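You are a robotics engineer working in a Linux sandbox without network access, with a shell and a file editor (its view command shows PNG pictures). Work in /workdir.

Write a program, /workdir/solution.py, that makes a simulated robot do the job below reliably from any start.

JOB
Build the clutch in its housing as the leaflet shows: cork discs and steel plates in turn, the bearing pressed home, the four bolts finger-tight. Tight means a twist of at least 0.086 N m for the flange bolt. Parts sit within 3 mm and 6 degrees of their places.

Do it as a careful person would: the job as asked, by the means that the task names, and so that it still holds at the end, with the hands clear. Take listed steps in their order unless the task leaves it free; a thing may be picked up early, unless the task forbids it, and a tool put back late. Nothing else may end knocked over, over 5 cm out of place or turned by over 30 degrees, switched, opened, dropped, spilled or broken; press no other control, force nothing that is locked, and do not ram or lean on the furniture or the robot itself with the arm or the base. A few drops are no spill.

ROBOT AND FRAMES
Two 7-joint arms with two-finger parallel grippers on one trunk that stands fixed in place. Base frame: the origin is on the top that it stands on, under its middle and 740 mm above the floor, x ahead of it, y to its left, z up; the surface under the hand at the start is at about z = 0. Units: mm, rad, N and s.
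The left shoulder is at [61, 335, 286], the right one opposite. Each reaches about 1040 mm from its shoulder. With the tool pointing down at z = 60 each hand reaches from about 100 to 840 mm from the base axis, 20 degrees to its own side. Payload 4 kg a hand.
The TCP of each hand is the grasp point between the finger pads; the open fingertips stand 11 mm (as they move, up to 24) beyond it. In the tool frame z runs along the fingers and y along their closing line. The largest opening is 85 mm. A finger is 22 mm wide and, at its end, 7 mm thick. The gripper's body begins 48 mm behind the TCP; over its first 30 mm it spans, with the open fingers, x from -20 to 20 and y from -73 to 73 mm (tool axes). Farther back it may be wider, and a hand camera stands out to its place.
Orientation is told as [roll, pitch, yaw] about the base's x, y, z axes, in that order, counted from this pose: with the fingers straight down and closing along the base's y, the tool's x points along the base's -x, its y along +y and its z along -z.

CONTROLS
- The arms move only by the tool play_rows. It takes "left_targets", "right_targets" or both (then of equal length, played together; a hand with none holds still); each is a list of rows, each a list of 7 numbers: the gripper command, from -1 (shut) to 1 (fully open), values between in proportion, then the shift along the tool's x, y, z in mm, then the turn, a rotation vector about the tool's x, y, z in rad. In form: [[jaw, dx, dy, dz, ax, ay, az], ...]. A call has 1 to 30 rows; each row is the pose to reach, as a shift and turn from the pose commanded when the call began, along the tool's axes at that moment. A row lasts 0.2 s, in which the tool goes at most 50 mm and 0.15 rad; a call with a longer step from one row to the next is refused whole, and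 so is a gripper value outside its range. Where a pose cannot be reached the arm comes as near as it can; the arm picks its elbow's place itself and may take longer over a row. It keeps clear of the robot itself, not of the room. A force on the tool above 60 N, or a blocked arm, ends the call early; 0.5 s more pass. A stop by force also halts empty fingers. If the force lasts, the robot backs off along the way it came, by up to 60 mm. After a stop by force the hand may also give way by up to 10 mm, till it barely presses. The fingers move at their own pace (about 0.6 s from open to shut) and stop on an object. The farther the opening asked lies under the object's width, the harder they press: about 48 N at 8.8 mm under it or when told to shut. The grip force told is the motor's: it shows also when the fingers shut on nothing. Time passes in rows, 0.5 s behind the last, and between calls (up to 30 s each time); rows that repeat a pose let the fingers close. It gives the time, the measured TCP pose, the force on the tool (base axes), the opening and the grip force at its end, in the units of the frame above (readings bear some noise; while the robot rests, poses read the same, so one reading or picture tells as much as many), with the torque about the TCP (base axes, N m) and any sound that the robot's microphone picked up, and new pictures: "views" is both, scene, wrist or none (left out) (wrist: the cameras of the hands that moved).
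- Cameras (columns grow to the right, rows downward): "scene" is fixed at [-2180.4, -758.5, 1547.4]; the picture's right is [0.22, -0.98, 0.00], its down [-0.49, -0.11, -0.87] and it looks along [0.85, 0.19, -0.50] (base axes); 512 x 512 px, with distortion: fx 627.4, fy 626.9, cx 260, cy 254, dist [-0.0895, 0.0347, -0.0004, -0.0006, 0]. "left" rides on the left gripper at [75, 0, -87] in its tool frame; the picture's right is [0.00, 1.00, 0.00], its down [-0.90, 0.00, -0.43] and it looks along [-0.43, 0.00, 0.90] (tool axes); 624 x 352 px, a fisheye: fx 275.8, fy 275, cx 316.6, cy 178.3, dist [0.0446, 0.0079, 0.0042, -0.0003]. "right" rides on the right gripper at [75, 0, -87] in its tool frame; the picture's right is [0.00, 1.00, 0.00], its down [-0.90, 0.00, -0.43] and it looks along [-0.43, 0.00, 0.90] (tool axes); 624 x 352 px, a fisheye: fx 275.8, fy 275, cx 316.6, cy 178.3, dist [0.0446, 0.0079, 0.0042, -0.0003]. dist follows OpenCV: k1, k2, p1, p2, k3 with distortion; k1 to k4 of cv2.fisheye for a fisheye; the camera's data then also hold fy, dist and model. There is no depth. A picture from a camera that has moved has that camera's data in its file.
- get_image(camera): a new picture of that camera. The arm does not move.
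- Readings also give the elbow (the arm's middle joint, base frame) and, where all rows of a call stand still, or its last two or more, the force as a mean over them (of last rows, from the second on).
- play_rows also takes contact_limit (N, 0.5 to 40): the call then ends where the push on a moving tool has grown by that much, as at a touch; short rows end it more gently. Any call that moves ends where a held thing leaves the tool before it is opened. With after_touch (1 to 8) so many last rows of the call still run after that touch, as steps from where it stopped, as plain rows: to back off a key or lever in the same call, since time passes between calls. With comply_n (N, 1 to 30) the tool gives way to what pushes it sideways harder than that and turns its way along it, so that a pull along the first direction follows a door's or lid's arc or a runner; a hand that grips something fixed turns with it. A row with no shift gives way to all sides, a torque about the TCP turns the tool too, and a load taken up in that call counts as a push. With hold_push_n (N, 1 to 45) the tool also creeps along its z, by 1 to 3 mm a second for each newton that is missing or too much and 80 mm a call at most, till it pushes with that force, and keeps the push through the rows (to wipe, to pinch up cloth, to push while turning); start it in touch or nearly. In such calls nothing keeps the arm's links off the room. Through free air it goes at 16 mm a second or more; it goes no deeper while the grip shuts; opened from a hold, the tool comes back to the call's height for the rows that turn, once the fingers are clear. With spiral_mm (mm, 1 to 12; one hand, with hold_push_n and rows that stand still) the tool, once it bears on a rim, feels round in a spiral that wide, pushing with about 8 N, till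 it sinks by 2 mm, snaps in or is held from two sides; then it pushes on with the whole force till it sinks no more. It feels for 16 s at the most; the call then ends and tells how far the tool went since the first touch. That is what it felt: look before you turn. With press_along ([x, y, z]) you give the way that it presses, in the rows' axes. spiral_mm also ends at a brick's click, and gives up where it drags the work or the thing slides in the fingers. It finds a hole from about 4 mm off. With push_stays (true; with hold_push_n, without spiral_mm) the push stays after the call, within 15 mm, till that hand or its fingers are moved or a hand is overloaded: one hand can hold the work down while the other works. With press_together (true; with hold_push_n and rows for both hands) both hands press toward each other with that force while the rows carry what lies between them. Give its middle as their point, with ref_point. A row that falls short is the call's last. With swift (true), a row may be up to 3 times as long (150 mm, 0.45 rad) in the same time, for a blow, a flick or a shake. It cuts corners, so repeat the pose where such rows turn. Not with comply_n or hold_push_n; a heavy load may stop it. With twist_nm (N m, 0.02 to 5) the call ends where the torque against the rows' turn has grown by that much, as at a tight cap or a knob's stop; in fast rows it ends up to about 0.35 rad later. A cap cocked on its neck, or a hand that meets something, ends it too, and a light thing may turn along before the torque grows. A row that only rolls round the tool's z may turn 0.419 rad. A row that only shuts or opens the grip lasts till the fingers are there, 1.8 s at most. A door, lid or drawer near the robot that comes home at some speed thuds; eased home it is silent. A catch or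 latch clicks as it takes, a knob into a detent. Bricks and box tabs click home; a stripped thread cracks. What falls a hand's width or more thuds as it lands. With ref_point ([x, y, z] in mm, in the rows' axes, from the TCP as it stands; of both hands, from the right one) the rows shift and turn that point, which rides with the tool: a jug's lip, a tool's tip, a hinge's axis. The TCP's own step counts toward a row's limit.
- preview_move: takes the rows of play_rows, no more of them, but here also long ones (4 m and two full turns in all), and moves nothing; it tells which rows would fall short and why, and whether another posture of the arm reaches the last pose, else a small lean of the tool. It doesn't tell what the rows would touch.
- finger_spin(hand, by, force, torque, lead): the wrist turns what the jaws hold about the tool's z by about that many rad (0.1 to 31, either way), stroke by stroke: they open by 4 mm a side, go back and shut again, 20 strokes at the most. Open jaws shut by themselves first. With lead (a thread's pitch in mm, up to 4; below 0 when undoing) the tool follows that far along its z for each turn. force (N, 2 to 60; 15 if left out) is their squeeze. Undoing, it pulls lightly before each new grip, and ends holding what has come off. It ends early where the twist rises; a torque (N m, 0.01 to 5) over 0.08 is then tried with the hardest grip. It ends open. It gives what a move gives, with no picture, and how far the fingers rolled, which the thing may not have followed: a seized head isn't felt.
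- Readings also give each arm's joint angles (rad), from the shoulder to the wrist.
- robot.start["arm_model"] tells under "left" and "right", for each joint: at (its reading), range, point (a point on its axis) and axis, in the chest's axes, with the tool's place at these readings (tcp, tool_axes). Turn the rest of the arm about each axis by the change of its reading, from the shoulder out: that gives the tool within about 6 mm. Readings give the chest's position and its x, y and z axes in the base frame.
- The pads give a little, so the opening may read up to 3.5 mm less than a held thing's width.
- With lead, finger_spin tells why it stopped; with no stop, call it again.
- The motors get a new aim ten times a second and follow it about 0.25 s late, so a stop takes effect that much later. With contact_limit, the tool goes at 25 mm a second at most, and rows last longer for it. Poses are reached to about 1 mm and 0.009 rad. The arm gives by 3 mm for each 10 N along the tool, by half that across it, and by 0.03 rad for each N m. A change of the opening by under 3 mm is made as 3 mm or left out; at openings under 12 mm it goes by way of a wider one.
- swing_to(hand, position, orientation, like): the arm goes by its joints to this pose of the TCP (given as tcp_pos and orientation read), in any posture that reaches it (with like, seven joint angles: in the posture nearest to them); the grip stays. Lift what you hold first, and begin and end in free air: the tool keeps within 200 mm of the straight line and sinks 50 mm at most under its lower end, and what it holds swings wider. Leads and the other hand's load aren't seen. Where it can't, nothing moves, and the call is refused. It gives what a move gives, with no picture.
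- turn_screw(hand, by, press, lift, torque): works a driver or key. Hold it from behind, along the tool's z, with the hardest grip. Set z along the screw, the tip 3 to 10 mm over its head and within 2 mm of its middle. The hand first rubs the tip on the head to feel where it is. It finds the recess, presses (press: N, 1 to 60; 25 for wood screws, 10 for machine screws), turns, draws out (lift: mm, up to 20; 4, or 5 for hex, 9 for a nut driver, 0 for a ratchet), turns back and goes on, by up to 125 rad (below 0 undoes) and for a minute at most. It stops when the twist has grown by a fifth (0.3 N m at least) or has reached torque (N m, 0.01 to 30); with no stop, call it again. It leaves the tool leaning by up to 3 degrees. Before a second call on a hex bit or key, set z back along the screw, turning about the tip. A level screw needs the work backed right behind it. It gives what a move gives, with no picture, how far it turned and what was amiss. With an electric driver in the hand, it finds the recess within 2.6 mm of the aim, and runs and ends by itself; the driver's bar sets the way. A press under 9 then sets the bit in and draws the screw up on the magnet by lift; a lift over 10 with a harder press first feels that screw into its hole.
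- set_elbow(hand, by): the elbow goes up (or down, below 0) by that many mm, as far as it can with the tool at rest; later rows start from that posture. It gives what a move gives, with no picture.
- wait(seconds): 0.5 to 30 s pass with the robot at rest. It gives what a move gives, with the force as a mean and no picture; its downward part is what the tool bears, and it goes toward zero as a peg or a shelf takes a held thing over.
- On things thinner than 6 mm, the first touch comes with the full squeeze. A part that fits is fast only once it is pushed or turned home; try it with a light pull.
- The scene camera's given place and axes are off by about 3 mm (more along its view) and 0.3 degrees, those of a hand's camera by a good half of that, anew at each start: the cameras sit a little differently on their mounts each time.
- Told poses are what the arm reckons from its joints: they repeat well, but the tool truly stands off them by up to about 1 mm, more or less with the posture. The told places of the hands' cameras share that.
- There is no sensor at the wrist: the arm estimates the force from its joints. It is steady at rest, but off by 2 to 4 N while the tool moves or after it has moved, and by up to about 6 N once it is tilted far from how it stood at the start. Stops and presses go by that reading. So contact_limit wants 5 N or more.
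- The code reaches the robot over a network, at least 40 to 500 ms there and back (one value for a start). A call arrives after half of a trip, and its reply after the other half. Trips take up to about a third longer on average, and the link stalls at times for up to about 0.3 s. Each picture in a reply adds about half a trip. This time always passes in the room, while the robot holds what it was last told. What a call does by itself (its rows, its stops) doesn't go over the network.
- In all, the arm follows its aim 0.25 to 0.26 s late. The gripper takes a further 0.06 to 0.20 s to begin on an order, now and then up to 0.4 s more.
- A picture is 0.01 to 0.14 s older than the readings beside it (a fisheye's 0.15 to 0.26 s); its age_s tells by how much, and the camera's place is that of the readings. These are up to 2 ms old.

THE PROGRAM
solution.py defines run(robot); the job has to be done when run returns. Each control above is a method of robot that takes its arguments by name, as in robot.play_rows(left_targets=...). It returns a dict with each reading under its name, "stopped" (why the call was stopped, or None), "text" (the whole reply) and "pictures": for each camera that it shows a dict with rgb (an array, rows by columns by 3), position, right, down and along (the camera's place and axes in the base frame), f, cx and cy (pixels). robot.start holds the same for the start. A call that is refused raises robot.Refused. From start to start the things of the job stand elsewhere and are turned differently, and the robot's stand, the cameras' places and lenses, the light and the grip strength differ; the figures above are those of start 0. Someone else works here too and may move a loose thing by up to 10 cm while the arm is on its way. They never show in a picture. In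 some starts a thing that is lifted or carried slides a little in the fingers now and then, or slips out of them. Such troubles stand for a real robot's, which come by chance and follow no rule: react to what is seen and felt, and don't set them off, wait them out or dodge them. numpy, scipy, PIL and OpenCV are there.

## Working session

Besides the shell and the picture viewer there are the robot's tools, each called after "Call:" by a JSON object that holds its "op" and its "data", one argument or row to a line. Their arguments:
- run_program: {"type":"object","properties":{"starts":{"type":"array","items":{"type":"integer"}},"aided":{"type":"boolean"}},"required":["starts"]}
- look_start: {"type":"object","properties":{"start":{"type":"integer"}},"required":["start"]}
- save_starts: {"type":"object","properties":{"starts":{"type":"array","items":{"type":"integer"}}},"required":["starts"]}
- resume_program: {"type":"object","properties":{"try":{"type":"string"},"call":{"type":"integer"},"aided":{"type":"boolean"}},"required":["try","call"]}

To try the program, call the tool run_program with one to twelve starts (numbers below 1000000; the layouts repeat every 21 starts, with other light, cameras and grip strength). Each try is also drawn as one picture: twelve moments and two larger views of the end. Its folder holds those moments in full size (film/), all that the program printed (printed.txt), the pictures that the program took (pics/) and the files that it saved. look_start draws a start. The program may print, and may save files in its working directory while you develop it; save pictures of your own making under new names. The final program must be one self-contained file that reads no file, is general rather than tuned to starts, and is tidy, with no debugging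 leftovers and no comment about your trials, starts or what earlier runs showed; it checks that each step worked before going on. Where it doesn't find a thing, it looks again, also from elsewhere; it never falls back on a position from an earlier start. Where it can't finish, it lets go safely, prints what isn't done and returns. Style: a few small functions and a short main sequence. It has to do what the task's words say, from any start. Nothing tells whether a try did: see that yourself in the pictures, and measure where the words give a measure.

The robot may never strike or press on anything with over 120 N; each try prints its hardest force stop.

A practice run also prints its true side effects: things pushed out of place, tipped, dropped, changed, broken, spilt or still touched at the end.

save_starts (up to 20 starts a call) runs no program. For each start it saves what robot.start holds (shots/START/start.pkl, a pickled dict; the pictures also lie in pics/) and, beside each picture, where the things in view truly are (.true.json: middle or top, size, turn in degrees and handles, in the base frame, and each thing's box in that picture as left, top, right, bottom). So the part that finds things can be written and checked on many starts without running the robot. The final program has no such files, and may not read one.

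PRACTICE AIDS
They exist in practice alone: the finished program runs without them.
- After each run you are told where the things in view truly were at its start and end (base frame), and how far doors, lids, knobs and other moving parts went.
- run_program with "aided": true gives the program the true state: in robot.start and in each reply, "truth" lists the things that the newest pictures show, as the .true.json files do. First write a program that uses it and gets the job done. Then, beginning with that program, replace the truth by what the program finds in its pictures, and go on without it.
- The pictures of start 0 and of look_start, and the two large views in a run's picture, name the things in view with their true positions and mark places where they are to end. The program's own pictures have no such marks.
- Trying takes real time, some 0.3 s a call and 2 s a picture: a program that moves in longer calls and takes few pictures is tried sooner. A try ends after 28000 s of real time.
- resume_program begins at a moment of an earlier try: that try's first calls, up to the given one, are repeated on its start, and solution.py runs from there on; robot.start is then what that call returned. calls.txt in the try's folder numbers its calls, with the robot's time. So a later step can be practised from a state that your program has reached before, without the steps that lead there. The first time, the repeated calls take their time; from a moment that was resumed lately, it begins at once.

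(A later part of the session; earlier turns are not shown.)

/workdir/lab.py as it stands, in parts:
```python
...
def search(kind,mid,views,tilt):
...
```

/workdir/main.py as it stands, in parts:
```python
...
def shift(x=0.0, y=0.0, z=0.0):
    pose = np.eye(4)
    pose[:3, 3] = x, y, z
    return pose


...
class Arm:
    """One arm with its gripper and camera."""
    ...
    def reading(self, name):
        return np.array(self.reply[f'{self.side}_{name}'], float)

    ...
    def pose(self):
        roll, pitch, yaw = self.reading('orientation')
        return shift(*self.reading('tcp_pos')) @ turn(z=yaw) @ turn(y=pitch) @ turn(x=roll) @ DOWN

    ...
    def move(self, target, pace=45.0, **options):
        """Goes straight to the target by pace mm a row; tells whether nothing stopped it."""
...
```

Call:
{"op": "run_program", "data": {
  "starts": [42,47,60,83,53,58,108,109,112,114,119,122],
  "aided": true
}}

```text
start 42: the program ran to its end; ended at 925 s after 440 calls; force stops 0; side effects: none; picture: runs/022_start42/film.png
truly, at the start (base frame, mm): thrust washer middle [368.0, 175.0, 18.0], turned -90.0 degrees; clutch centre middle [370.0, -248.0, 27.0], turned -97.0 degrees; cork disc middle [196.0, -85.0, 14.0], turned -78.0 degrees; plain steel plate middle [205.0, -411.0, 13.0], turned -82.0 degrees; cork disc middle [196.0, 65.0, 14.0], turned -60.0 degrees; plain steel plate middle [207.0, -561.0, 13.0], turned -68.0 degrees; cork disc middle [346.0, -85.0, 14.0], turned -42.0 degrees; plain steel plate middle [355.0, -409.0, 13.0], turned -54.0 degrees; cork disc middle [346.0, 65.0, 14.0], turned -24.0 degrees; spring plate middle [93.0, -513.0, 9.0], turned -134.0 degrees; lifter pin middle [198.0, -561.0,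 7.0], turned 105.0 degrees; green spring middle [287.0, 243.0, 12.0], turned 49.0 degrees; green spring middle [245.0, 239.0, 12.0], turned 136.0 degrees; green spring middle [81.0, -45.0, 12.0], turned -151.0 degrees; green spring middle [-10.0, 204.0, 12.0], turned -14.0 degrees; release bearing middle [433.0, -705.0, 5.0], turned -156.0 degrees
truly, at the end (base frame, mm): clutch centre middle [226.0, -250.0, 65.0], turned -88.0 degrees; cork disc middle [226.0, -250.0, 54.0], turned -45.0 degrees; plain steel plate middle [206.0, -408.0, 13.0], turned -82.0 degrees; cork disc middle [196.0, 65.0, 14.0], turned -60.0 degrees; plain steel plate middle [226.0, -250.0, 51.0], turned 24.0 degrees; cork disc middle [226.0, -250.0, 49.0], turned 45.0 degrees; cork disc middle [226.0, -250.0, 44.0], turned 0.0 degrees; spring plate middle [93.0, -513.0, 9.0], turned -134.0 degrees; lifter pin middle [198.0, -561.0, 7.0], turned 105.0 degrees; green spring middle [287.0, 243.0, 12.0], turned 49.0 degrees; green spring middle [245.0, 239.0, 12.0], turned 136.0 degrees; green spring middle [81.0, -45.0, 12.0], turned -151.0 degrees; green spring middle [-10.0, 204.0, 12.0], turned -14.0 degrees; release bearing middle [433.0, -705.0, 5.0], turned -156.0 degrees; flange bolt middle [302.0, -730.0, 10.0], turned 151.0 degrees; flange bolt middle [245.0, -725.0, 10.0], turned 29.0 degrees

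start 47: the program ran to its end; ended at 1019 s after 616 calls; force stops 0; side effects: none; picture: runs/022_start47/film.png
truly, at the start (base frame, mm): thrust washer middle [390.0, 541.0, 18.0], turned -96.0 degrees; clutch centre middle [468.0, 86.0, 27.0], turned 84.0 degrees; cork disc middle [246.0, 265.0, 14.0], turned -78.0 degrees; plain steel plate middle [246.0, -65.0, 13.0], turned -83.0 degrees; cork disc middle [246.0, 415.0, 14.0], turned -60.0 degrees; plain steel plate middle [246.0, -215.0, 13.0], turned -69.0 degrees; cork disc middle [396.0, 265.0, 14.0], turned -42.0 degrees; plain steel plate middle [396.0, -65.0, 13.0], turned -55.0 degrees; cork disc middle [396.0, 415.0, 14.0], turned -24.0 degrees; spring plate middle [374.0, -76.0, 23.0], turned -108.0 degrees; lifter pin middle [274.0, -101.0, 23.0], turned -53.0 degrees; green spring middle [295.0, 555.0, 20.0], turned -174.0 degrees; green spring middle [126.0, 558.0, 12.0], turned 1.0 degrees; green spring middle [535.0, 361.0, 12.0], turned -102.0 degrees; green spring middle [203.0, 656.0, 12.0], turned -152.0 degrees; release bearing middle [514.0, -264.0, 5.0], turned -163.0 degrees
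truly, at the end (base frame, mm): clutch centre middle [276.0, 100.0, 65.0], turned 90.0 degrees; cork disc middle [250.0, 266.0, 14.0], turned -78.0 degrees; plain steel plate middle [276.0, 100.0, 51.0], turned -67.0 degrees; cork disc middle [276.0, 101.0, 54.0], turned 135.0 degrees; cork disc middle [276.0, 100.0, 49.0], turned -90.0 degrees; plain steel plate middle [422.0, -83.0, 13.0], turned -54.0 degrees; cork disc middle [276.0, 100.0, 44.0], turned -90.0 degrees; spring plate middle [524.0, -168.0, 9.0], turned -150.0 degrees; lifter pin middle [124.0, 37.0, 9.0], turned -116.0 degrees; green spring middle [203.0, 656.0, 12.0], turned -152.0 degrees; release bearing middle [514.0, -264.0, 5.0], turned -163.0 degrees; flange bolt middle [129.0, -44.0, 10.0], turned 124.0 degrees; flange bolt middle [205.0, -425.0, 10.0], turned -171.0 degrees; flange bolt middle [486.0, -317.0, 10.0], turned -98.0 degrees; flange bolt middle [134.0, -270.0, 10.0], turned -166.0 degrees; plate rest middle [327.0, -141.0, 6.0], turned -90.0 degrees

start 60: the program ran to its end; ended at 1239 s after 638 calls; force stops 1, the hardest at 64 N; side effects: none; picture: runs/022_start60/film.png
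truly, at the start (base frame, mm): thrust washer middle [424.0, 278.0, 18.0], turned -93.0 degrees; clutch centre middle [391.0, -152.0, 27.0], turned 174.0 degrees; cork disc middle [196.0, 15.0, 14.0], turned -78.0 degrees; plain steel plate middle [196.0, -315.0, 13.0], turned -83.0 degrees; cork disc middle [196.0, 165.0, 14.0], turned -60.0 degrees; plain steel plate middle [196.0, -465.0, 13.0], turned -69.0 degrees; cork disc middle [346.0, 15.0, 14.0], turned -42.0 degrees; plain steel plate middle [345.0, -315.0, 13.0], turned -55.0 degrees; cork disc middle [346.0, 165.0, 14.0], turned -24.0 degrees; spring plate middle [419.0, -336.0, 18.0], turned -134.0 degrees; lifter pin middle [496.0, -546.0, 9.0], turned -89.0 degrees; green spring middle [383.0, 382.0, 12.0], turned -162.0 degrees; green spring middle [227.0, 413.0, 12.0], turned -95.0 degrees; green spring middle [7.0, 124.0, 12.0], turned -90.0 degrees; green spring middle [199.0, 354.0, 12.0], turned 117.0 degrees; release bearing middle [93.0, -409.0, 5.0], turned -4.0 degrees
truly, at the end (base frame, mm): thrust washer middle [424.0, 278.0, 18.0], turned -93.0 degrees; clutch centre middle [391.0, -152.0, 27.0], turned 174.0 degrees; cork disc middle [196.0, 15.0, 14.0], turned -78.0 degrees; plain steel plate middle [196.0, -315.0, 13.0], turned -83.0 degrees; cork disc middle [196.0, 165.0, 14.0], turned -60.0 degrees; plain steel plate middle [196.0, -465.0, 13.0], turned -69.0 degrees; cork disc middle [346.0, 15.0, 14.0], turned -42.0 degrees; plain steel plate middle [345.0, -315.0, 13.0], turned -55.0 degrees; cork disc middle [346.0, 165.0, 14.0], turned -24.0 degrees; spring plate middle [502.0, 162.0, 9.0], turned -60.0 degrees; green spring middle [383.0, 382.0, 12.0], turned -162.0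 degrees; green spring middle [227.0, 413.0, 12.0], turned -95.0 degrees; green spring middle [199.0, 354.0, 12.0], turned 117.0 degrees; release bearing middle [93.0, -409.0, 5.0], turned -4.0 degrees; leaflet middle [618.0, -201.0, 133.0], turned -100.0 degrees; disc rest middle [271.0, 88.0, 6.0], turned -90.0 degrees

start 83: the program ran to its end; ended at 639 s after 360 calls; force stops 0; side effects: none; picture: runs/022_start83/film.png
truly, at the start (base frame, mm): thrust washer middle [465.0, 251.0, 18.0], turned -87.0 degrees; clutch centre middle [467.0, -196.0, 27.0], turned 97.0 degrees; cork disc middle [246.0, -35.0, 14.0], turned -78.0 degrees; plain steel plate middle [246.0, -365.0, 13.0], turned -83.0 degrees; cork disc middle [246.0, 115.0, 14.0], turned -60.0 degrees; plain steel plate middle [246.0, -515.0, 13.0], turned -69.0 degrees; cork disc middle [396.0, -35.0, 14.0], turned -42.0 degrees; plain steel plate middle [396.0, -365.0, 13.0], turned -55.0 degrees; cork disc middle [396.0, 115.0, 14.0], turned -24.0 degrees; spring plate middle [378.0, -386.0, 23.0], turned 67.0 degrees; lifter pin middle [169.0, -713.0, 9.0], turned 176.0 degrees; green spring middle [120.0, 256.0, 12.0], turned -134.0 degrees; green spring middle [368.0, 338.0, 12.0], turned -157.0 degrees; green spring middle [24.0, 114.0, 12.0], turned 57.0 degrees; green spring middle [521.0, 43.0, 12.0], turned -85.0 degrees; release bearing middle [497.0, -588.0, 5.0], turned 153.0 degrees
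truly, at the end (base frame, mm): clutch centre middle [276.0, -200.0, 65.0], turned 89.0 degrees; cork disc middle [246.0, -35.0, 14.0], turned -78.0 degrees; plain steel plate middle [252.0, -365.0, 13.0], turned -89.0 degrees; cork disc middle [247.0, 115.0, 14.0], turned -60.0 degrees; plain steel plate middle [246.0, -516.0, 13.0], turned -69.0 degrees; cork disc middle [276.0, -200.0, 44.0], turned -91.0 degrees; plain steel plate middle [396.0, -366.0, 13.0], turned -55.0 degrees; cork disc middle [396.0, 115.0, 14.0], turned -24.0 degrees; spring plate middle [654.0, 74.0, 9.0], turned 60.0 degrees; lifter pin middle [169.0, -713.0, 9.0], turned 176.0 degrees; green spring middle [120.0, 256.0, 12.0], turned -134.0 degrees; release bearing middle [497.0, -588.0, 5.0], turned 153.0 degrees; flange bolt middle [588.0, -610.0, 10.0], turned -159.0 degrees; flange bolt middle [75.0, -515.0, 10.0], turned -67.0 degrees; flange bolt middle [273.0, -728.0, 10.0], turned 43.0 degrees; flange bolt middle [394.0, -702.0, 10.0], turned -165.0 degrees

start 53: the program ran to its end; ended at 908 s after 547 calls; force stops 0; side effects: none; picture: runs/022_start53/film.png
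truly, at the start (base frame, mm): thrust washer middle [442.0, 341.0, 18.0], turned -91.0 degrees; clutch centre middle [434.0, -95.0, 27.0], turned -91.0 degrees; cork disc middle [246.0, 65.0, 14.0], turned -78.0 degrees; plain steel plate middle [248.0, -262.0, 13.0], turned -79.0 degrees; cork disc middle [246.0, 215.0, 14.0], turned -60.0 degrees; plain steel plate middle [259.0, -413.0, 13.0], turned -65.0 degrees; cork disc middle [396.0, 65.0, 14.0], turned -42.0 degrees; plain steel plate middle [400.0, -252.0, 13.0], turned -49.0 degrees; cork disc middle [396.0, 215.0, 14.0], turned -24.0 degrees; spring plate middle [346.0, -311.0, 20.0], turned 120.0 degrees; lifter pin middle [466.0, -289.0, 9.0], turned 66.0 degrees; green spring middle [113.0, 416.0, 12.0], turned 107.0 degrees; green spring middle [236.0, 410.0, 12.0], turned -77.0 degrees; green spring middle [-1.0, 224.0, 12.0], turned -161.0 degrees; green spring middle [503.0, 357.0, 8.0], turned -91.0 degrees; release bearing middle [356.0, -603.0, 5.0], turned -179.0 degrees
truly, at the end (base frame, mm): clutch centre middle [276.0, -100.0, 65.0], turned -90.0 degrees; cork disc middle [253.0, 65.0, 14.0], turned -79.0 degrees; plain steel plate middle [254.0, -258.0, 13.0], turned -85.0 degrees; cork disc middle [286.0, -108.0, 69.0], turned -46.0 degrees; cork disc middle [277.0, -100.0, 49.0], turned -90.0 degrees; plain steel plate middle [417.0, -261.0, 13.0], turned -50.0 degrees; spring plate middle [625.0, 171.0, 9.0], turned 180.0 degrees; lifter pin middle [478.0, -297.0, 7.0], turned 56.0 degrees; green spring middle [236.0, 410.0, 12.0], turned -77.0 degrees; green spring middle [-1.0, 224.0, 12.0], turned -161.0 degrees; green spring middle [503.0, 357.0, 8.0], turned -91.0 degrees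; release bearing middle [356.0, -603.0, 5.0], turned -179.0 degrees; flange bolt middle [164.0, -573.0, 10.0], turned 45.0 degrees; flange bolt middle [566.0, -374.0, 10.0], turned -150.0 degrees; flange bolt middle [492.0, -474.0, 10.0], turned -46.0 degrees; flange bolt middle [135.0, -471.0, 10.0], turned -101.0 degrees

start 58: the program ran to its end; ended at 2207 s after 1301 calls; force stops 0; side effects: none; picture: runs/022_start58/film.png
truly, at the start (base frame, mm): thrust washer middle [418.0, 325.0, 18.0], turned -90.0 degrees; clutch centre middle [428.0, -109.0, 27.0], turned -72.0 degrees; cork disc middle [246.0, 65.0, 14.0], turned -78.0 degrees; plain steel plate middle [266.0, -265.0, 13.0], turned -84.0 degrees; cork disc middle [246.0, 215.0, 14.0], turned -60.0 degrees; plain steel plate middle [264.0, -415.0, 13.0], turned -70.0 degrees; cork disc middle [396.0, 65.0, 14.0], turned -42.0 degrees; plain steel plate middle [416.0, -268.0, 13.0], turned -56.0 degrees; cork disc middle [396.0, 215.0, 14.0], turned -24.0 degrees; spring plate middle [283.0, -322.0, 23.0], turned -167.0 degrees; lifter pin middle [443.0, -325.0, 21.0], turned 152.0 degrees; green spring middle [627.0, 204.0, 12.0], turned -153.0 degrees; green spring middle [283.0, 381.0, 12.0], turned 88.0 degrees; green spring middle [515.0, 314.0, 12.0], turned -146.0 degrees; green spring middle [275.0, 334.0, 20.0], turned 162.0 degrees; release bearing middle [466.0, -587.0, 5.0], turned -11.0 degrees
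truly, at the end (base frame, mm): clutch centre middle [276.0, -100.0, 65.0], turned -90.0 degrees; cork disc middle [276.0, -100.0, 59.0], turned -45.0 degrees; cork disc middle [276.0, -100.0, 49.0], turned 45.0 degrees; cork disc middle [276.0, -100.0, 54.0], turned 0.0 degrees; cork disc middle [276.0, -100.0, 44.0], turned -89.0 degrees; spring plate middle [276.0, -100.0, 70.0], turned 0.0 degrees; lifter pin middle [276.0, -100.0, 81.0], turned 80.0 degrees; green spring middle [627.0, 204.0, 12.0], turned -153.0 degrees; green spring middle [283.0, 381.0, 12.0], turned 88.0 degrees; green spring middle [515.0, 314.0, 12.0], turned -146.0 degrees; flange bolt middle [313.0, -620.0, 10.0], turned 115.0 degrees; flange bolt middle [252.0, -618.0, 10.0], turned -59.0 degrees; flange bolt middle [71.0, -425.0, 10.0], turned -140.0 degrees; flange bolt middle [44.0, -595.0, 10.0], turned 32.0 degrees; bolt board middle [306.0, -525.0, 10.0], turned 0.0 degrees

start 108: the program ran to its end; ended at 1094 s after 640 calls; force stops 0; side effects: none; picture: runs/022_start108/film.png
truly, at the start (base frame, mm): thrust washer middle [414.0, 427.0, 18.0], turned -90.0 degrees; clutch centre middle [448.0, -17.0, 27.0], turned -90.0 degrees; cork disc middle [246.0, 165.0, 14.0], turned -78.0 degrees; plain steel plate middle [236.0, -169.0, 13.0], turned -84.0 degrees; cork disc middle [246.0, 315.0, 14.0], turned -60.0 degrees; plain steel plate middle [234.0, -319.0, 13.0], turned -70.0 degrees; cork disc middle [396.0, 165.0, 14.0], turned -42.0 degrees; plain steel plate middle [385.0, -171.0, 13.0], turned -56.0 degrees; cork disc middle [396.0, 315.0, 14.0], turned -24.0 degrees; spring plate middle [463.0, -220.0, 17.0], turned -130.0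 degrees; lifter pin middle [484.0, -508.0, 9.0], turned -150.0 degrees; green spring middle [117.0, 111.0, 12.0], turned -18.0 degrees; green spring middle [581.0, 436.0, 12.0], turned -27.0 degrees; green spring middle [117.0, 457.0, 12.0], turned 115.0 degrees; green spring middle [509.0, 278.0, 12.0], turned 162.0 degrees; release bearing middle [472.0, -350.0, 5.0], turned 41.0 degrees
truly, at the end (base frame, mm): thrust washer middle [414.0, 427.0, 18.0], turned -90.0 degrees; cork disc middle [246.0, 165.0, 14.0], turned -78.0 degrees; plain steel plate middle [236.0, -169.0, 13.0], turned -84.0 degrees; cork disc middle [246.0, 315.0, 14.0], turned -60.0 degrees; plain steel plate middle [234.0, -319.0, 13.0], turned -70.0 degrees; cork disc middle [396.0, 165.0, 14.0], turned -42.0 degrees; plain steel plate middle [385.0, -171.0, 13.0], turned -56.0 degrees; cork disc middle [396.0, 315.0, 14.0], turned -24.0 degrees; spring plate middle [276.0, 0.0, 69.0], turned 91.0 degrees; lifter pin middle [483.0, -510.0, 9.0], turned -152.0 degrees; green spring middle [581.0, 436.0, 12.0], turned -27.0 degrees; green spring middle [117.0, 457.0, 12.0], turned 115.0 degrees; green spring middle [509.0, 278.0, 12.0], turned 162.0 degrees; flange bolt middle [329.0, -520.0, 10.0], turned -11.0 degrees; flange bolt middle [107.0, -403.0, 10.0], turned -135.0 degrees; flange bolt middle [544.0, -429.0, 10.0], turned -164.0 degrees

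start 109: the program ran to its end; ended at 2021 s after 993 calls; force stops 0; side effects: none; picture: runs/022_start109/film.png
truly, at the start (base frame, mm): thrust washer middle [418.0, 525.0, 18.0], turned -90.0 degrees; clutch centre middle [453.0, 90.0, 27.0], turned -77.0 degrees; cork disc middle [246.0, 265.0, 14.0], turned -78.0 degrees; plain steel plate middle [246.0, -65.0, 13.0], turned -83.0 degrees; cork disc middle [246.0, 415.0, 14.0], turned -60.0 degrees; plain steel plate middle [246.0, -215.0, 13.0], turned -69.0 degrees; cork disc middle [396.0, 265.0, 14.0], turned -42.0 degrees; plain steel plate middle [396.0, -65.0, 13.0], turned -55.0 degrees; cork disc middle [396.0, 415.0, 14.0], turned -24.0 degrees; spring plate middle [397.0, -87.0, 23.0], turned 100.0 degrees; lifter pin middle [291.0, -422.0, 9.0], turned 14.0 degrees; green spring middle [520.0, 584.0, 12.0], turned -69.0 degrees; green spring middle [370.0, 626.0, 12.0], turned 30.0 degrees; green spring middle [82.0, 427.0, 12.0], turned 32.0 degrees; green spring middle [127.0, 405.0, 12.0], turned 150.0 degrees; release bearing middle [496.0, -199.0, 5.0], turned 145.0 degrees
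truly, at the end (base frame, mm): thrust washer middle [418.0, 525.0, 18.0], turned -90.0 degrees; clutch centre middle [276.0, 100.0, 65.0], turned -89.0 degrees; cork disc middle [246.0, 265.0, 14.0], turned -78.0 degrees; plain steel plate middle [246.0, -65.0, 13.0], turned -83.0 degrees; cork disc middle [246.0, 415.0, 14.0], turned -60.0 degrees; plain steel plate middle [246.0, -215.0, 13.0], turned -69.0 degrees; cork disc middle [396.0, 265.0, 14.0], turned -42.0 degrees; plain steel plate middle [396.0, -65.0, 13.0], turned -55.0 degrees; cork disc middle [396.0, 415.0, 14.0], turned -24.0 degrees; spring plate middle [276.0, 100.0, 69.0], turned -179.0 degrees; lifter pin middle [276.0, 101.0, 80.0], turned -74.0 degrees; green spring middle [520.0, 584.0, 12.0], turned -69.0 degrees; green spring middle [370.0, 626.0, 12.0], turned 30.0 degrees; green spring middle [82.0, 427.0, 12.0], turned 32.0 degrees; green spring middle [127.0, 405.0, 12.0], turned 150.0 degrees; release bearing middle [276.0, 100.0, 75.0], turned -123.0 degrees

start 112: the program ran to its end; ended at 2263 s after 1134 calls; force stops 0; side effects: none; picture: runs/022_start112/film.png
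truly, at the start (base frame, mm): thrust washer middle [418.0, 125.0, 18.0], turned -90.0 degrees; clutch centre middle [440.0, -311.0, 27.0], turned -90.0 degrees; cork disc middle [246.0, -135.0, 14.0], turned -78.0 degrees; plain steel plate middle [246.0, -465.0, 13.0], turned -83.0 degrees; cork disc middle [246.0, 15.0, 14.0], turned -60.0 degrees; plain steel plate middle [246.0, -615.0, 13.0], turned -69.0 degrees; cork disc middle [396.0, -135.0, 14.0], turned -42.0 degrees; plain steel plate middle [396.0, -465.0, 13.0], turned -55.0 degrees; cork disc middle [396.0, 15.0, 14.0], turned -24.0 degrees; spring plate middle [280.0, -472.0, 23.0], turned -143.0 degrees; lifter pin middle [391.0, -374.0, 9.0], turned -107.0 degrees; green spring middle [161.0, 218.0, 12.0], turned -55.0 degrees; green spring middle [506.0, 131.0, 12.0], turned -113.0 degrees; green spring middle [88.0, -47.0, 12.0], turned 37.0 degrees; green spring middle [548.0, 32.0, 12.0], turned 149.0 degrees; release bearing middle [73.0, -687.0, 5.0], turned -55.0 degrees
truly, at the end (base frame, mm): thrust washer middle [418.0, 125.0, 18.0], turned -90.0 degrees; clutch centre middle [276.0, -300.0, 65.0], turned -89.0 degrees; cork disc middle [246.0, -135.0, 14.0], turned -78.0 degrees; plain steel plate middle [246.0, -465.0, 13.0], turned -83.0 degrees; cork disc middle [246.0, 15.0, 14.0], turned -60.0 degrees; plain steel plate middle [246.0, -615.0, 13.0], turned -69.0 degrees; cork disc middle [396.0, -135.0, 14.0], turned -42.0 degrees; plain steel plate middle [396.0, -465.0, 13.0], turned -55.0 degrees; cork disc middle [396.0, 15.0, 14.0], turned -24.0 degrees; spring plate middle [277.0, -300.0, 69.0], turned -179.0 degrees; green spring middle [161.0, 218.0, 12.0], turned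 -55.0 degrees; green spring middle [506.0, 131.0, 12.0], turned -113.0 degrees; green spring middle [88.0, -47.0, 12.0], turned 37.0 degrees; flange bolt middle [128.0, -800.0, 10.0], turned -18.0 degrees; flange bolt middle [98.0, -410.0, 10.0], turned -136.0 degrees; flange bolt middle [351.0, -843.0, 10.0], turned -119.0 degrees

start 114: the program ran to its end; ended at 2289 s after 1196 calls; force stops 0; side effects: none; picture: runs/022_start114/film.png
truly, at the start (base frame, mm): thrust washer middle [400.0, 149.0, 18.0], turned -87.0 degrees; clutch centre middle [427.0, -314.0, 27.0], turned -72.0 degrees; cork disc middle [246.0, -135.0, 14.0], turned -78.0 degrees; plain steel plate middle [253.0, -466.0, 13.0], turned -86.0 degrees; cork disc middle [246.0, 15.0, 14.0], turned -60.0 degrees; plain steel plate middle [245.0, -615.0, 13.0], turned -72.0 degrees; cork disc middle [396.0, -135.0, 14.0], turned -42.0 degrees; plain steel plate middle [403.0, -474.0, 13.0], turned -58.0 degrees; cork disc middle [396.0, 15.0, 14.0], turned -24.0 degrees; spring plate middle [277.0, -482.0, 23.0], turned 133.0 degrees; lifter pin middle [312.0, -753.0, 9.0], turned 81.0 degrees; green spring middle [532.0, 96.0, 12.0], turned -144.0 degrees; green spring middle [173.0, 229.0, 12.0], turned -126.0 degrees; green spring middle [535.0, 16.0, 12.0], turned -75.0 degrees; release bearing middle [490.0, -588.0, 5.0], turned -70.0 degrees; flange bolt middle [140.0, -846.0, 10.0], turned 131.0 degrees
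truly, at the end (base frame, mm): thrust washer middle [400.0, 149.0, 18.0], turned -87.0 degrees; cork disc middle [246.0, -135.0, 14.0], turned -78.0 degrees; plain steel plate middle [253.0, -466.0, 13.0], turned -86.0 degrees; cork disc middle [246.0, 15.0, 14.0], turned -60.0 degrees; plain steel plate middle [245.0, -615.0, 13.0], turned -72.0 degrees; cork disc middle [396.0, -135.0, 14.0], turned -42.0 degrees; plain steel plate middle [403.0, -474.0, 13.0], turned -58.0 degrees; cork disc middle [396.0, 15.0, 14.0], turned -24.0 degrees; green spring middle [532.0, 96.0, 12.0], turned -144.0 degrees; green spring middle [173.0, 229.0, 12.0], turned -126.0 degrees; green spring middle [535.0, 16.0, 12.0], turned -75.0 degrees; green spring middle [62.0, 93.0, 12.0], turned 10.0 degrees; disc rest middle [321.0, -62.0, 6.0], turned -90.0 degrees; leaflet middle [634.0, -254.0, 133.0], turned -88.0 degrees; peg board middle [305.0, 145.0, 8.0], turned -177.0 degrees; blue ringed silver gear middle [286.0, 840.0, 6.0], turned 163.0 degrees

start 119: the program ran to its end; ended at 2308 s after 1082 calls; force stops 0; side effects: none; picture: runs/022_start119/film.png
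truly, at the start (base frame, mm): thrust washer middle [418.0, 125.0, 18.0], turned -90.0 degrees; clutch centre middle [467.0, -311.0, 27.0], turned -86.0 degrees; cork disc middle [246.0, -135.0, 14.0], turned -78.0 degrees; plain steel plate middle [246.0, -465.0, 13.0], turned -83.0 degrees; cork disc middle [246.0, 15.0, 14.0], turned -60.0 degrees; plain steel plate middle [246.0, -615.0, 13.0], turned -69.0 degrees; cork disc middle [396.0, -135.0, 14.0], turned -42.0 degrees; plain steel plate middle [396.0, -465.0, 13.0], turned -55.0 degrees; cork disc middle [396.0, 15.0, 14.0], turned -24.0 degrees; spring plate middle [169.0, -501.0, 17.0], turned 128.0 degrees; lifter pin middle [479.0, -413.0, 9.0], turned 155.0 degrees; green spring middle [53.0, -67.0, 12.0], turned 0.0 degrees; green spring middle [530.0, 30.0, 12.0], turned -45.0 degrees; green spring middle [269.0, 208.0, 12.0], turned 137.0 degrees; release bearing middle [269.0, -827.0, 5.0], turned -44.0 degrees; flange bolt middle [439.0, -778.0, 10.0], turned -13.0 degrees
truly, at the end (base frame, mm): thrust washer middle [418.0, 125.0, 18.0], turned -90.0 degrees; clutch centre middle [276.0, -300.0, 65.0], turned 1.0 degrees; cork disc middle [246.0, -135.0, 14.0], turned -78.0 degrees; plain steel plate middle [246.0, -465.0, 13.0], turned -83.0 degrees; cork disc middle [246.0, 15.0, 14.0], turned -60.0 degrees; plain steel plate middle [246.0, -615.0, 13.0], turned -69.0 degrees; cork disc middle [396.0, -135.0, 14.0], turned -42.0 degrees; plain steel plate middle [396.0, -465.0, 13.0], turned -55.0 degrees; cork disc middle [396.0, 15.0, 14.0], turned -24.0 degrees; spring plate middle [276.0, -300.0, 69.0], turned 1.0 degrees; lifter pin middle [276.0, -300.0, 80.0], turned 169.0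 degrees; green spring middle [53.0, -67.0, 12.0], turned 0.0 degrees; green spring middle [530.0, 30.0, 12.0], turned -45.0 degrees; green spring middle [31.0, 98.0, 12.0], turned 15.0 degrees; release bearing middle [276.0, -300.0, 75.0], turned 4.0 degrees; flange bolt middle [439.0, -778.0, 10.0], turned -13.0 degrees

start 122: the program ran to its end; ended at 772 s after 477 calls; force stops 0; side effects: none; picture: runs/022_start122/film.png
truly, at the start (base frame, mm): thrust washer middle [418.0, 425.0, 18.0], turned -90.0 degrees; clutch centre middle [438.0, 8.0, 27.0], turned -88.0 degrees; cork disc middle [246.0, 165.0, 14.0], turned -78.0 degrees; plain steel plate middle [276.0, -159.0, 13.0], turned -83.0 degrees; cork disc middle [246.0, 315.0, 14.0], turned -60.0 degrees; plain steel plate middle [276.0, -309.0, 13.0], turned -69.0 degrees; cork disc middle [396.0, 165.0, 14.0], turned -42.0 degrees; plain steel plate middle [426.0, -159.0, 13.0], turned -55.0 degrees; cork disc middle [396.0, 315.0, 14.0], turned -24.0 degrees; spring plate middle [242.0, -129.0, 22.0], turned 29.0 degrees; lifter pin middle [527.0, -207.0, 9.0], turned -147.0 degrees; green spring middle [65.0, 439.0, 12.0], turned 84.0 degrees; green spring middle [170.0, 525.0, 12.0], turned -136.0 degrees; green spring middle [339.0, 527.0, 12.0], turned -137.0 degrees; green spring middle [548.0, 282.0, 12.0], turned -123.0 degrees; release bearing middle [527.0, -108.0, 5.0], turned 178.0 degrees
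truly, at the end (base frame, mm): thrust washer middle [418.0, 425.0, 18.0], turned -90.0 degrees; clutch centre middle [276.0, 0.0, 65.0], turned -90.0 degrees; cork disc middle [246.0, 165.0, 14.0], turned -78.0 degrees; plain steel plate middle [276.0, -159.0, 13.0], turned -83.0 degrees; cork disc middle [246.0, 315.0, 14.0], turned -60.0 degrees; plain steel plate middle [276.0, -309.0, 13.0], turned -69.0 degrees; cork disc middle [396.0, 165.0, 14.0], turned -42.0 degrees; plain steel plate middle [426.0, -159.0, 13.0], turned -55.0 degrees; cork disc middle [396.0, 315.0, 14.0], turned -24.0 degrees; spring plate middle [276.0, 0.0, 69.0], turned -90.0 degrees; lifter pin middle [527.0, -207.0, 9.0], turned -148.0 degrees; green spring middle [65.0, 439.0, 12.0], turned 84.0 degrees; green spring middle [170.0, 525.0, 12.0], turned -136.0 degrees; green spring middle [339.0, 527.0, 12.0], turned -137.0 degrees; green spring middle [548.0, 282.0, 12.0], turned -123.0 degrees; flange bolt middle [601.0, -441.0, 10.0], turned -30.0 degrees
```

```bash
cd /workdir; ./lg '022_start??' 0 9000 'TROUBLE in [^fp]|TROUBLE in (pick|put|press)|NOT HOME|Stopped|Trace|CAP' 9 | cut -c1-130
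```

```text
[852] TROUBLE in pick_up the left arm has no clear way
[875] TROUBLE in pick_up the left arm has no clear way
[900] TROUBLE in pick_up the left arm has no clear way
[923] TROUBLE in pick_up the left arm has no clear way
[925] PRINT Stopped: too many tries failed. Not done: steel plate, cork, spring plate, bearing, pin.
[536] TROUBLE in pick_up the fingers missed the steel plate
[571] TROUBLE in pick_up the fingers missed the steel plate
[736] TROUBLE in pick_up the fingers missed the steel plate
[918] TROUBLE in pick_up the fingers missed the steel plate
[953] TROUBLE in pick_up the fingers missed the steel plate
[986] TROUBLE in pick_up the fingers missed the steel plate
[1016] TROUBLE in pick_up the fingers missed the steel plate
[1019] PRINT Stopped: too many tries failed. Not done: steel plate, cork, spring plate, bearing, pin.
[632] TROUBLE in put_in the left arm was stopped: stopped in row 1 (left hand): the held thing left the tool
[816] TROUBLE in pick_up the fingers missed the steel plate
[847] TROUBLE in pick_up the fingers missed the steel plate
[878] TROUBLE in pick_up the fingers missed the steel plate
[906] TROUBLE in pick_up the left arm was stopped: stopped in row 3 (left hand): the held thing left the tool
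[908] PRINT Stopped: too many tries failed. Not done: steel plate, cork, steel plate, cork, spring plate, bearing, pin.
[343] TROUBLE in pick_up the left arm was stopped: stopped in row 5 (left hand): the held thing left the tool
[500] TROUBLE in pick_up the fingers missed the steel plate
[837] TROUBLE in pick_up the fingers missed the steel plate
[865] TROUBLE in pick_up the fingers missed the steel plate
[1105] TROUBLE in pick_up the bearing is no longer there
[1207] TROUBLE in press_home the bearing did not snap home
[1231] TROUBLE in press_home the bearing did not snap home
[1254] TROUBLE in press_home the bearing did not snap home
[1556] NOT HOME
...
[429] TROUBLE in set_aside no grasp was found for the pin
[1239] PRINT Stopped: too many tries failed. Not done: washer, centre, cork, steel plate, cork, steel plate, cork, steel plate, co
[528] TROUBLE in pick_up the fingers missed the steel plate
[563] TROUBLE in pick_up the fingers missed the steel plate
[598] TROUBLE in pick_up the fingers missed the steel plate
[635] TROUBLE in pick_up the fingers missed the steel plate
[638] PRINT Stopped: too many tries failed. Not done: steel plate, cork, steel plate, cork, steel plate, cork, spring plate, beari
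```

```bash
cd /workdir && ./lg '022_start1??' 0 9000 'TROUBLE in [^fp]|TROUBLE in (pick|put|press)|NOT HOME|Stopped|Trace|CAP|seat v' 9 | cut -c1-150
```

```text
[148] TROUBLE in pick_up the fingers met something beside the spring plate
[256] TROUBLE in pick_up the pin is no longer there
[491] seat v 72 centre [275.5 0.2 63.9] lean 0.2 yaw 0.7 s0.94 TRUE [276.0, 0.0, 65.0] yaw -89.0 tilt 0 1.3s
[565] seat v 80 spring plate [275.4 0. 67.6] lean 0.4 yaw 0.4 s0.90 TRUE [276.0, 0.0, 69.0] yaw 90.0 tilt 0 0.9s
[675] seat v 100 bearing [275. 0.5 75.4] lean 0.0 yaw 0.8 s0.87 TRUE [275.0, 0.0, 76.0] yaw 112.0 tilt 0 0.5s
[929] TROUBLE in look_at_load the pin slid in the fingers
[977] TROUBLE in pick_up the pin is no longer there
[1027] TROUBLE in look_at_load the pin slid in the fingers
[1078] TROUBLE in look_at_load the pin slid in the fingers
...
[310] seat v 40 centre [276.9 100.9 63.4] lean 0.4 yaw 0.5 s0.77 TRUE [276.0, 100.0, 65.0] yaw -90.0 tilt 0 1.1s
[377] seat v 48 spring plate [276.1 101.1 67.5] lean 0.5 yaw 1.0 s0.84 TRUE [276.0, 100.0, 69.0] yaw -179.0 tilt 0 0.5s
[515] seat v 68 bearing [276.2 101.4 74.2] lean 0.2 yaw 0.5 s0.71 TRUE [276.0, 101.0, 76.0] yaw -123.0 tilt 0 0.6s
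[649] seat v 77 pin [275.2 100.6 86.2] lean 8.4 yaw 0.4 s0.67 TRUE [276.0, 101.0, 80.0] yaw -74.0 tilt 0 0.5s
[649] NOT HOME
[2020] PRINT Stopped: too many tries failed. Not done: pin, spring, spring, spring, spring, bolt, bolt, bolt, bolt.
[309] seat v 43 centre [275.5 -299.6 63.9] lean 0.1 yaw 0.3 s0.87 TRUE [276.0, -300.0, 65.0] yaw -90.0 tilt 0 0.9s
[352] TROUBLE in look_at_load the spring plate slipped out
[664] TROUBLE in look_at_load the spring plate slipped out
[949] seat v 125 spring plate [276. -300.6 68.1] lean 0.2 yaw 0.9 s0.87 TRUE [276.0, -300.0, 69.0] yaw -179.0 tilt 0 0.5s
[1144] seat v 149 bearing [276.6 -299.1 76.4] lean 11.4 yaw 1.1 s0.77 TRUE [276.0, -300.0, 76.0] yaw 143.0 tilt 0 0.3s
[1333] seat v 162 pin [275.2 -300. 84.3] lean 7.1 yaw 1.4 s0.72 TRUE [276.0, -300.0, 80.0] yaw -128.0 tilt 0 0.3s
[1333] NOT HOME
[2263] PRINT Stopped: too many tries failed. Not done: pin, spring, spring, spring, spring, bolt, bolt, bolt, bolt.
[480] seat v 70 centre [275.4 -299.6 63.1] lean 0.1 yaw 0.3 s0.78 TRUE [276.0, -300.0, 65.0] yaw 0.0 tilt 0 1.1s
[530] TROUBLE in look_at_load the spring plate slipped out
[790] seat v 112 spring plate [276.5 -300.3 68.1] lean 0.4 yaw -0.2 s0.87 TRUE [276.0, -300.0, 69.0] yaw 0.0 tilt 0 1.0s
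[990] seat v 136 bearing [276. -300. 75.5] lean 0.1 yaw -0.7 s0.92 TRUE [276.0, -300.0, 76.0] yaw -3.0 tilt 0 0.5s
[1367] seat v 179 pin [274.6 -300.3 86. ] lean 7.3 yaw -1.1 s0.49 TRUE [276.0, -300.0, 80.0] yaw -80.0 tilt 0 0.5s
[1367] NOT HOME
[2289] PRINT Stopped: too many tries failed. Not done: pin, spring, spring, spring, spring, bolt, bolt, bolt, bolt.
[304] seat v 37 centre [275.6 -299.6 64.4] lean 0.3 yaw 0.4 s0.83 TRUE [276.0, -300.0, 65.0] yaw 0.0 tilt 0 1.1s
[386] seat v 45 spring plate [276.5 -300.6 67.7] lean 0.1 yaw 0.3 s0.91 TRUE [276.0, -301.0, 69.0] yaw 0.0 tilt 0 0.9s
[584] seat v 69 bearing [276.6 -299.9 74.6] lean 0.2 yaw 0.9 s0.95 TRUE [276.0, -300.0, 76.0] yaw 4.0 tilt 0 0.6s
[692] seat v 78 pin [274.9 -300.3 85.9] lean 10.5 yaw 0.3 s0.55 TRUE [276.0, -300.0, 80.0] yaw 169.0 tilt 0 0.5s
[692] NOT HOME
[2307] PRINT Stopped: too many tries failed. Not done: pin, spring, spring, spring, spring, bolt, bolt, bolt, bolt.
[161] TROUBLE in put_down the right arm was stopped: stopped in row 4 (right hand): the held thing left the tool
[316] seat v 44 centre [275.6 -0.2 63.2] lean 0.2 yaw 0.2 s0.77 TRUE [276.0, 0.0, 65.0] yaw -90.0 tilt 0 0.6s
[377] seat v 52 spring plate [275.1 -0.5 68.1] lean 0.2 yaw -0.2 s0.88 TRUE [276.0, 0.0, 69.0] yaw -90.0 tilt 0 0.6s
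[510] seat v 72 bearing [275.3 0.4 74.2] lean 0.3 yaw 0.1 s0.73 TRUE [276.0, 0.0, 76.0] yaw -159.0 tilt 0 0.5s
[588] TROUBLE in look_at_load the pin slid in the fingers
[643] TROUBLE in look_at_load the pin slid in the fingers
[699] TROUBLE in look_at_load the pin slid in the fingers
[755] TROUBLE in look_at_load the pin slid in the fingers
[772] PRINT Stopped: too many tries failed. Not done: pin, spring, spring, spring, spring, bolt, bolt, bolt, bolt.
...
```

```bash
cd /workdir && for s in 42 47 53 58 83; do echo "# $s"; grep -E 'plan (left|right) w(18|19|13) |picked|missed|left the tool|RUB|HOME' runs/022_start$s/log.txt | grep -v '!' | awk '/plan/{p=$1" "$3" "$4" "$5" "$6" "$7; n=1; next} n&&/picked/{printf "\n%s w=%s", p,$NF; next} n&&/missed/{ if($0~/TROUBLE in pick/) printf "\n%s MISSED", p; next} n&&/TROUBLE in (pick|put).*left the tool/{printf " LOST(%s)",$4; next} n&&/RUB/{printf " RUB"} n&&/HOME/{printf " %s",$2; n=0}'; echo; done
```

```text
# 42

[396] left w13 o25 tip9.5 tilt0>tilt0 w=12.4 HOME
[475] right w18 o30 tip5.0 tilt12u>tilt12u w=16.7 HOME
[575] left w19 o31 tip9.5 tilt0>tilt0 w=18.0 HOME
[666] right w18 o30 tip5.0 tilt12u>tilt12u w=16.7 HOME
[762] left w13 o25 tip11.5 tilt0>tilt0 w=13.3 HOME
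# 47

[453] left w13 o25 tip11.5 tilt0>tilt0 w=12.4 HOME
[515] left w18 o30 tip11.5 tilt0>tilt0 MISSED
[550] left w18 o30 tip11.5 tilt0>tilt0 MISSED
[586] left w18 o30 tip11.5 tilt0>tilt0 w=17.3 HOME
[650] left w13 o25 tip11.5 tilt0>tilt0 w=12.4 HOME
[714] left w18 o30 tip11.5 tilt0>tilt0 MISSED
[751] left w18 o30 tip11.5 tilt0>tilt0 w=17.3 HOME
[815] left w13 o25 tip7.0 tilt12u>tilt12u w=13.1 HOME
[897] left w18 o30 tip11.5 tilt0>tilt0 MISSED
[932] left w18 o30 tip11.5 tilt0>tilt0 MISSED
[967] left w18 o30 tip11.5 tilt0>tilt0 MISSED
[1000] left w18 o30 tip11.5 tilt0>tilt0 MISSED
# 53

[396] left w13 o25 tip11.5 tilt0>tilt0 w=12.4 HOME
[460] right w18 o30 tip7.0 tilt12u>tilt12u w=16.8 RUB RUB HOME
[608] left w13 o25 tip11.5 tilt0>tilt0 w=12.4 LOST(put_in)
[644] right w13 o25 tip11.5 tilt0>tilt0 w=12.8 RUB RUB HOME
[797] left w18 o30 tip11.5 tilt0>tilt0 MISSED
[828] left w18 o30 tip11.5 tilt0>tilt0 MISSED
[859] left w18 o30 tip11.5 tilt0>tilt0 MISSED LOST(pick_up)
# 58

[423] left w13 o25 tip11.5 tilt0>tilt0 w=12.2 HOME
[480] left w18 o30 tip11.5 tilt0>tilt0 MISSED
[514] left w18 o30 tip9.5 tilt0>tilt0 w=16.8 RUB HOME
[592] right w13 o25 tip9.5 tilt0>tilt0 w=12.9 HOME
[668] right w18 o30 tip5.0 tilt12u>tilt12u w=16.8 HOME
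[734] right w13 o25 tip11.5 tilt0>tilt0 w=12.2 HOME
[802] left w18 o30 tip11.5 tilt0>tilt0 MISSED
[850] left w18 o30 tip11.5 tilt0>tilt0 MISSED
[878] left w18 o30 tip9.5 tilt0>tilt0 w=16.8 HOME
[936] left w13 o25 tip11.5 tilt0>tilt0 w=12.9 HOME
# 83

[445] left w13 o25 tip11.5 tilt0>tilt0 w=12.5 HOME
[508] left w18 o30 tip11.5 tilt0>tilt0 MISSED
[542] left w18 o30 tip11.5 tilt0>tilt0 MISSED
[578] left w18 o30 tip11.5 tilt0>tilt0 MISSED
[615] left w18 o30 tip11.5 tilt0>tilt0 MISSED
```

```bash
cd /workdir && ./lg 022_start112 325 420 '' 12; ./lg 022_start112 640 690 'plan|picked|slipped|!' 6;  ./lg 022_start112 870 950 'plan|picked|slipped|!|load' 6; echo; ./lg 022_start122 120 200 '' 12; echo;  ./lg 022_start58 320 380 '' 10; echo; ./lg 022_start53 600 740 '' 22
```

```text
[344] picked v 47 w 28.8
[345] ! right stopped in row 4 (right hand): the held thing left the tool [] p [355. 261.5 166.3] F [0.2 -0.1 0.9] w 0.0
[352] TROUBLE in look_at_load the spring plate slipped out
[352] PRINT Trying again: the spring plate slipped out
[353] === build spring plate 59.5 built 1 cpu 103
[368] recognise spring plate [280. -472. 22.] [48, 49, 50] spring plate [395.9 -464.3 12.1] lean 3.1 yaw 78.2 s0.40 TRUE [352.0, 261.0, 9.0] yaw -30.0 tilt 0 11.5s
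[390] recognise spring plate [396. -464. 12.] [51, 52, 53] None 6.7s
[407] recognise spring plate [244. -614. 12.] [54, 55, 56] None 23.5s
[656] picked v 87 w 28.8
[658] ! right stopped in row 4 (right hand): the held thing left the tool ['heard: thud'] p [354.7 259.4 166.1] F [0.6 0.8 1.8] w 0.0
[664] TROUBLE in look_at_load the spring plate slipped out
[664] PRINT Trying again: the spring plate slipped out
[896] plan right w29 o41 tip8.5 tilt15>tilt15 end[275.9 -299.8 79.3] c2.7 0.5s
[917] picked v 121 w 28.8
[928] load v 122 w 28.8 [0.3 -0. -0.4] [0.4 -0.5 0.5] spring plate [275.9 -299.5 115.5] lean 0.5 yaw 90.6 s0.81 TRUE [276.0, -299.0, 116.0] yaw -179.0 tilt 0
[933] load v 123 w 28.8 [0. -0. -0.] [-0.1 0. 0. ] spring plate [276.3 -300.7 106.4] lean 0.4 yaw 90.1 s0.77 TRUE [276.0, -300.0, 107.0] yaw -180.0 tilt 0

[137] recognise spring plate [240. -130. 20.] [22, 23, 24] spring plate [241.5 -129.6 21.9] lean 5.8 yaw 28.7 s0.76 TRUE [242.0, -129.0, 22.0] yaw 29.0 tilt 6 6.3s
[137] set aside spring plate [241.5 -129.6 21.9] lean 5.8 yaw 28.7 s0.76
[137] plan right w29 o41 tip19.8 tilt6>tilt0 end[66. 158. -0.5] c1.4 0.6s
[137] plan right w29 o41 tip9.0 tilt0>tilt0 end[275.6 -0.1 59.3] c0.7 0.1s
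[159] picked v 25 w 28.8
[161] ! right stopped in row 4 (right hand): the held thing left the tool [] p [247.9 -123.9 167.8] F [-1.5 -0.5 -1.6] w 0.0
[161] TROUBLE in put_down the right arm was stopped: stopped in row 4 (right hand): the held thing left the tool
[161] PRINT Trying again: the right arm was stopped: stopped in row 4 (right hand): the held thing left the tool
[161] === lies free spring plate
[174] recognise spring plate [242. -130. 22.] [26, 27, 28] spring plate [243.5 -134. 21.4] lean 9.5 yaw 28.5 s0.75 TRUE [244.0, -134.0, 22.0] yaw 29.0 tilt 10 6.0s
[174] set aside spring plate [243.5 -134. 21.4] lean 9.5 yaw 28.5 s0.75
[174] plan right w29 o41 tip17.4 tilt10>tilt0 end[66. 158. -0.5] c1.3 0.8s
...

[343] ! left stopped in row 5 (left hand): the held thing left the tool [] p [429. -109.2 83.3] F [-1. -2.3 -0.1] w 37.1
[343] TROUBLE in pick_up the left arm was stopped: stopped in row 5 (left hand): the held thing left the tool
[343] PRINT Trying again: the left arm was stopped: stopped in row 5 (left hand): the held thing left the tool
[345] let go at centre [429.3 -108.6 28.9] lean 0.5 yaw 107.5 s0.00 F [-2.5 -1.3 2.4]
[350] === build centre 38 built 1 cpu 79
[359] recognise centre [428. -109. 27.] [46, 47, 48] centre [428.8 -112.3 27. ] lean 0.0 yaw 18.6 s0.73 TRUE [429.0, -112.0, 27.0] yaw -71.0 tilt 0 8.6s
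[359] plan left w58 o70 tip33.5 tilt0>tilt0 end[275.6 -99.6 38. ] c0.4 1.1s

[608] recognise cork [396. 64. 15.] [77, 78, 79] cork [397.8 64.7 13.5] lean 0.0 yaw 2.0 s0.76 TRUE [397.0, 65.0, 14.0] yaw -43.0 tilt 0 4.7s
[608] plan left w13 o25 tip11.5 tilt0>tilt0 end[276. -100.2 68.9] c1.1 1.8s
[628] picked v 80 w 12.4
[632] ! left stopped in row 1 (left hand): the held thing left the tool [] p [293. -145.8 143.7] F [0.4 0.1 -0.1] w 0.0
[632] TROUBLE in put_in the left arm was stopped: stopped in row 1 (left hand): the held thing left the tool
[632] PRINT Trying again: the left arm was stopped: stopped in row 1 (left hand): the held thing left the tool
[633] === build cork 46.5 built 4 cpu 155
[644] recognise cork [246. 218. 7.] [81, 82, 83] cork [254.1 213.8 13.5] lean 0.0 yaw 29.5 s0.73 TRUE [254.0, 214.0, 14.0] yaw -60.0 tilt 0 4.3s
[644] plan right w13 o25 tip11.5 tilt0>tilt0 end[276. -100.2 68.9] c2.5 1.6s
[677] picked v 84 w 12.8
[681] load v 85 w 12.8 [0.4 1. -0.9] [0.1 0.5 -1. ] cork [276.1 -99. 84.8] lean 0.7 yaw 0.1 s0.85 TRUE [276.0, -99.0, 85.0] yaw -45.0 tilt 0
[681] clutch v 85 [-0.4 0.2 -0.7] [-0. -0. -1.4]
[686] load v 86 w 12.8 [0. 0.1 0.3] [-0.4 -0.4 0.1] cork [275.6 -100.1 74.5] lean 0.9 yaw 0.1 s0.86 TRUE [276.0, -100.0, 75.0] yaw -45.0 tilt 1
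[686] clutch v 86 [-0.1 -0. -0.9] [-0. -0.1 -1.1]
[692] let go at cork [276.3 -100.4 71.2] lean 0.2 yaw 0.2 s0.00 F [-1.6 -1.1 1.9]
[701] clutch v 88 [-0.4 -0.1 -0.5] [0. -0. -1.4]
[701] seat v 88 cork [275.9 -100.5 71.8] lean 4.2 yaw 0.3 s0.78 TRUE [276.0, -100.0, 72.0] yaw -45.0 tilt 4 0.9s
[701] RUB
[712] clutch v 89 [0.5 0.1 0.2] [-0.1 0. -1.6]
[737] clutch v 91 [0.1 -0.7 -1. ] [-0. -0. -1.2]
[737] seat v 91 cork [274.9 -99.7 67.6] lean 8.0 yaw -0.5 s0.42 TRUE [274.0, -100.0, 69.0] yaw -75.0 tilt 0 0.9s
[737] RUB
...
```

```bash
cd /workdir && cat > tmp/loads.py <<'E'
import re,glob,sys,numpy as np
for d in sorted(glob.glob('/workdir/runs/'+sys.argv[1])):
    first=False;o=[]
    for l in open(d+'/log.txt'):
        if 'picked' in l: first=True;o.append('?')
        m=re.search(r'load v \d+ w (\S+) \[(.*?)\] \[(.*?)\] (\w+ ?\w*) \[',l)
        if m and first:
            first=False;a=np.array(m[2].split(),float);b=np.array(m[3].split(),float);o[-1]=f"{m[4].split()[-1][:3] if 'steel' not in m[4] else 'ste'}:{a[2]:.1f}/{np.hypot(*b[:2]):.0f}"
        if '!' in l and 'left the tool' in l:
            if first: o[-1]='LOST'
            else: o.append('LOST')
        if 'TROUBLE in look' in l and 'slid' in l: o[-1]+='SLID'
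    print(d[-8:],' '.join(o))
E
python3 tmp/loads.py '022*'; ./lg 022_start114 490 535 'plan|picked|!' 6;  grep -h 'let go at spring plate' runs/022*/log.txt | head -3
```

```text
start108 pla:0.1/0 cen:-0.3/0 pla:-0.6/1 bea:0.0/0 pin:0.0/0SLID pin:0.0/0SLID pin:0.0/0SLID
start109 pla:0.5/1 cen:-1.1/1 pla:-1.1/0 bea:0.0/0 pin:0.0/0
start112 pla:-0.0/0 cen:-0.1/0 LOST LOST pla:-0.4/1 ? bea:0.0/0 ? pin:-0.0/0
start114 pla:0.3/0 cen:-0.2/0 LOST pla:-4.0/0 ? bea:0.0/0 ? pin:0.0/0
start119 pla:0.2/0 cen:0.3/1 pla:-0.5/0 ? bea:0.0/0 pin:-0.0/0
start122 LOST pla:-0.4/1 cen:1.0/1 pla:-0.0/0 bea:0.0/0 pin:0.0/0SLID pin:0.0/0SLID pin:0.0/0SLID pin:0.0/0SLID
_start42 was:0.0/0 cen:-1.0/2 dis:0.2/0 ste:0.5/0 dis:0.2/0 ste:-0.5/0 dis:-0.1/0
_start47 pla:-0.2/0 ? was:0.0/0 cen:-0.7/0 dis:-0.6/0 ste:-0.3/0 dis:-0.7/0 ste:-0.9/1 dis:-0.2/0
_start53 pla:0.5/1 was:0.0/0 cen:-0.3/0 dis:-0.3/0 ste:-0.3/1 LOST dis:-0.9/1 LOST
_start58 pla:-3.7/0 ? was:0.0/0 LOST cen:0.1/0 dis:0.4/1 ste:-0.5/0 dis:-0.2/0 ste:-0.7/0 dis:-0.4/0 ste:-0.7/0 dis:0.2/0 pla:-0.5/0 bea:0.0/0 pin:0.0/0
_start60 pla:-0.3/0
_start83 pla:0.1/0 was:0.0/0 cen:0.2/0 dis:-0.5/1
[495] plan right w29 o41 tip8.5 tilt15>tilt15 end[276. -299.6 79.1] c2.7 1.0s
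[517] picked v 74 w 28.7
[518] ! right stopped in row 4 (right hand): the held thing left the tool [] p [354.1 289.6 164.7] F [0.3 -0.6 0.4] w 0.0
[191]   let go at spring plate [  64.5 -158.1    8.6] lean 0.3 yaw 59.9 s0.00 F [0.6 2.  0.5]
[555]   let go at spring plate [275.2   0.2  67.7] lean 0.2 yaw 0.5 s0.00 F [-0.6 -0.5  2.3]
[188]   let go at spring plate [ 613.2 -141.8    8.5] lean 0.3 yaw -60.1 s0.00 F [ 0.4  0.7 -0.9]
```

```bash
cd /workdir && awk '$2>338 && $2<347' runs/022_start112/calls.txt; cat > solution.py <<'E'
import sys,os;sys.path.insert(0,'/workdir')
from harness import *
@guarded
def run(robot):
    a=M.Arm(robot,'right');a.asked=0;T=a.pose;print('at',T[:3,3],a.opening)
    for i,(z,pace) in enumerate([(105,8),(0,8),(105,45),(0,45),(105,45),(0,45),(105,45),(0,45),(105,45)]):
        ok=a.move(M.shift(z=z)@T,pace);print(i,z,pace,round(a.reply['clock'],1),a.pose[2,3],a.opening,a.reading('force'),a.reading('grip_force'),a.reply['stopped'])
        if not ok: break
E
```

```text
179 338.1 s play_rows
180 339.2 s play_rows
181 340.9 s play_rows
182 342.3 s play_rows
183 343.9 s play_rows
184 345.3 s play_rows
```

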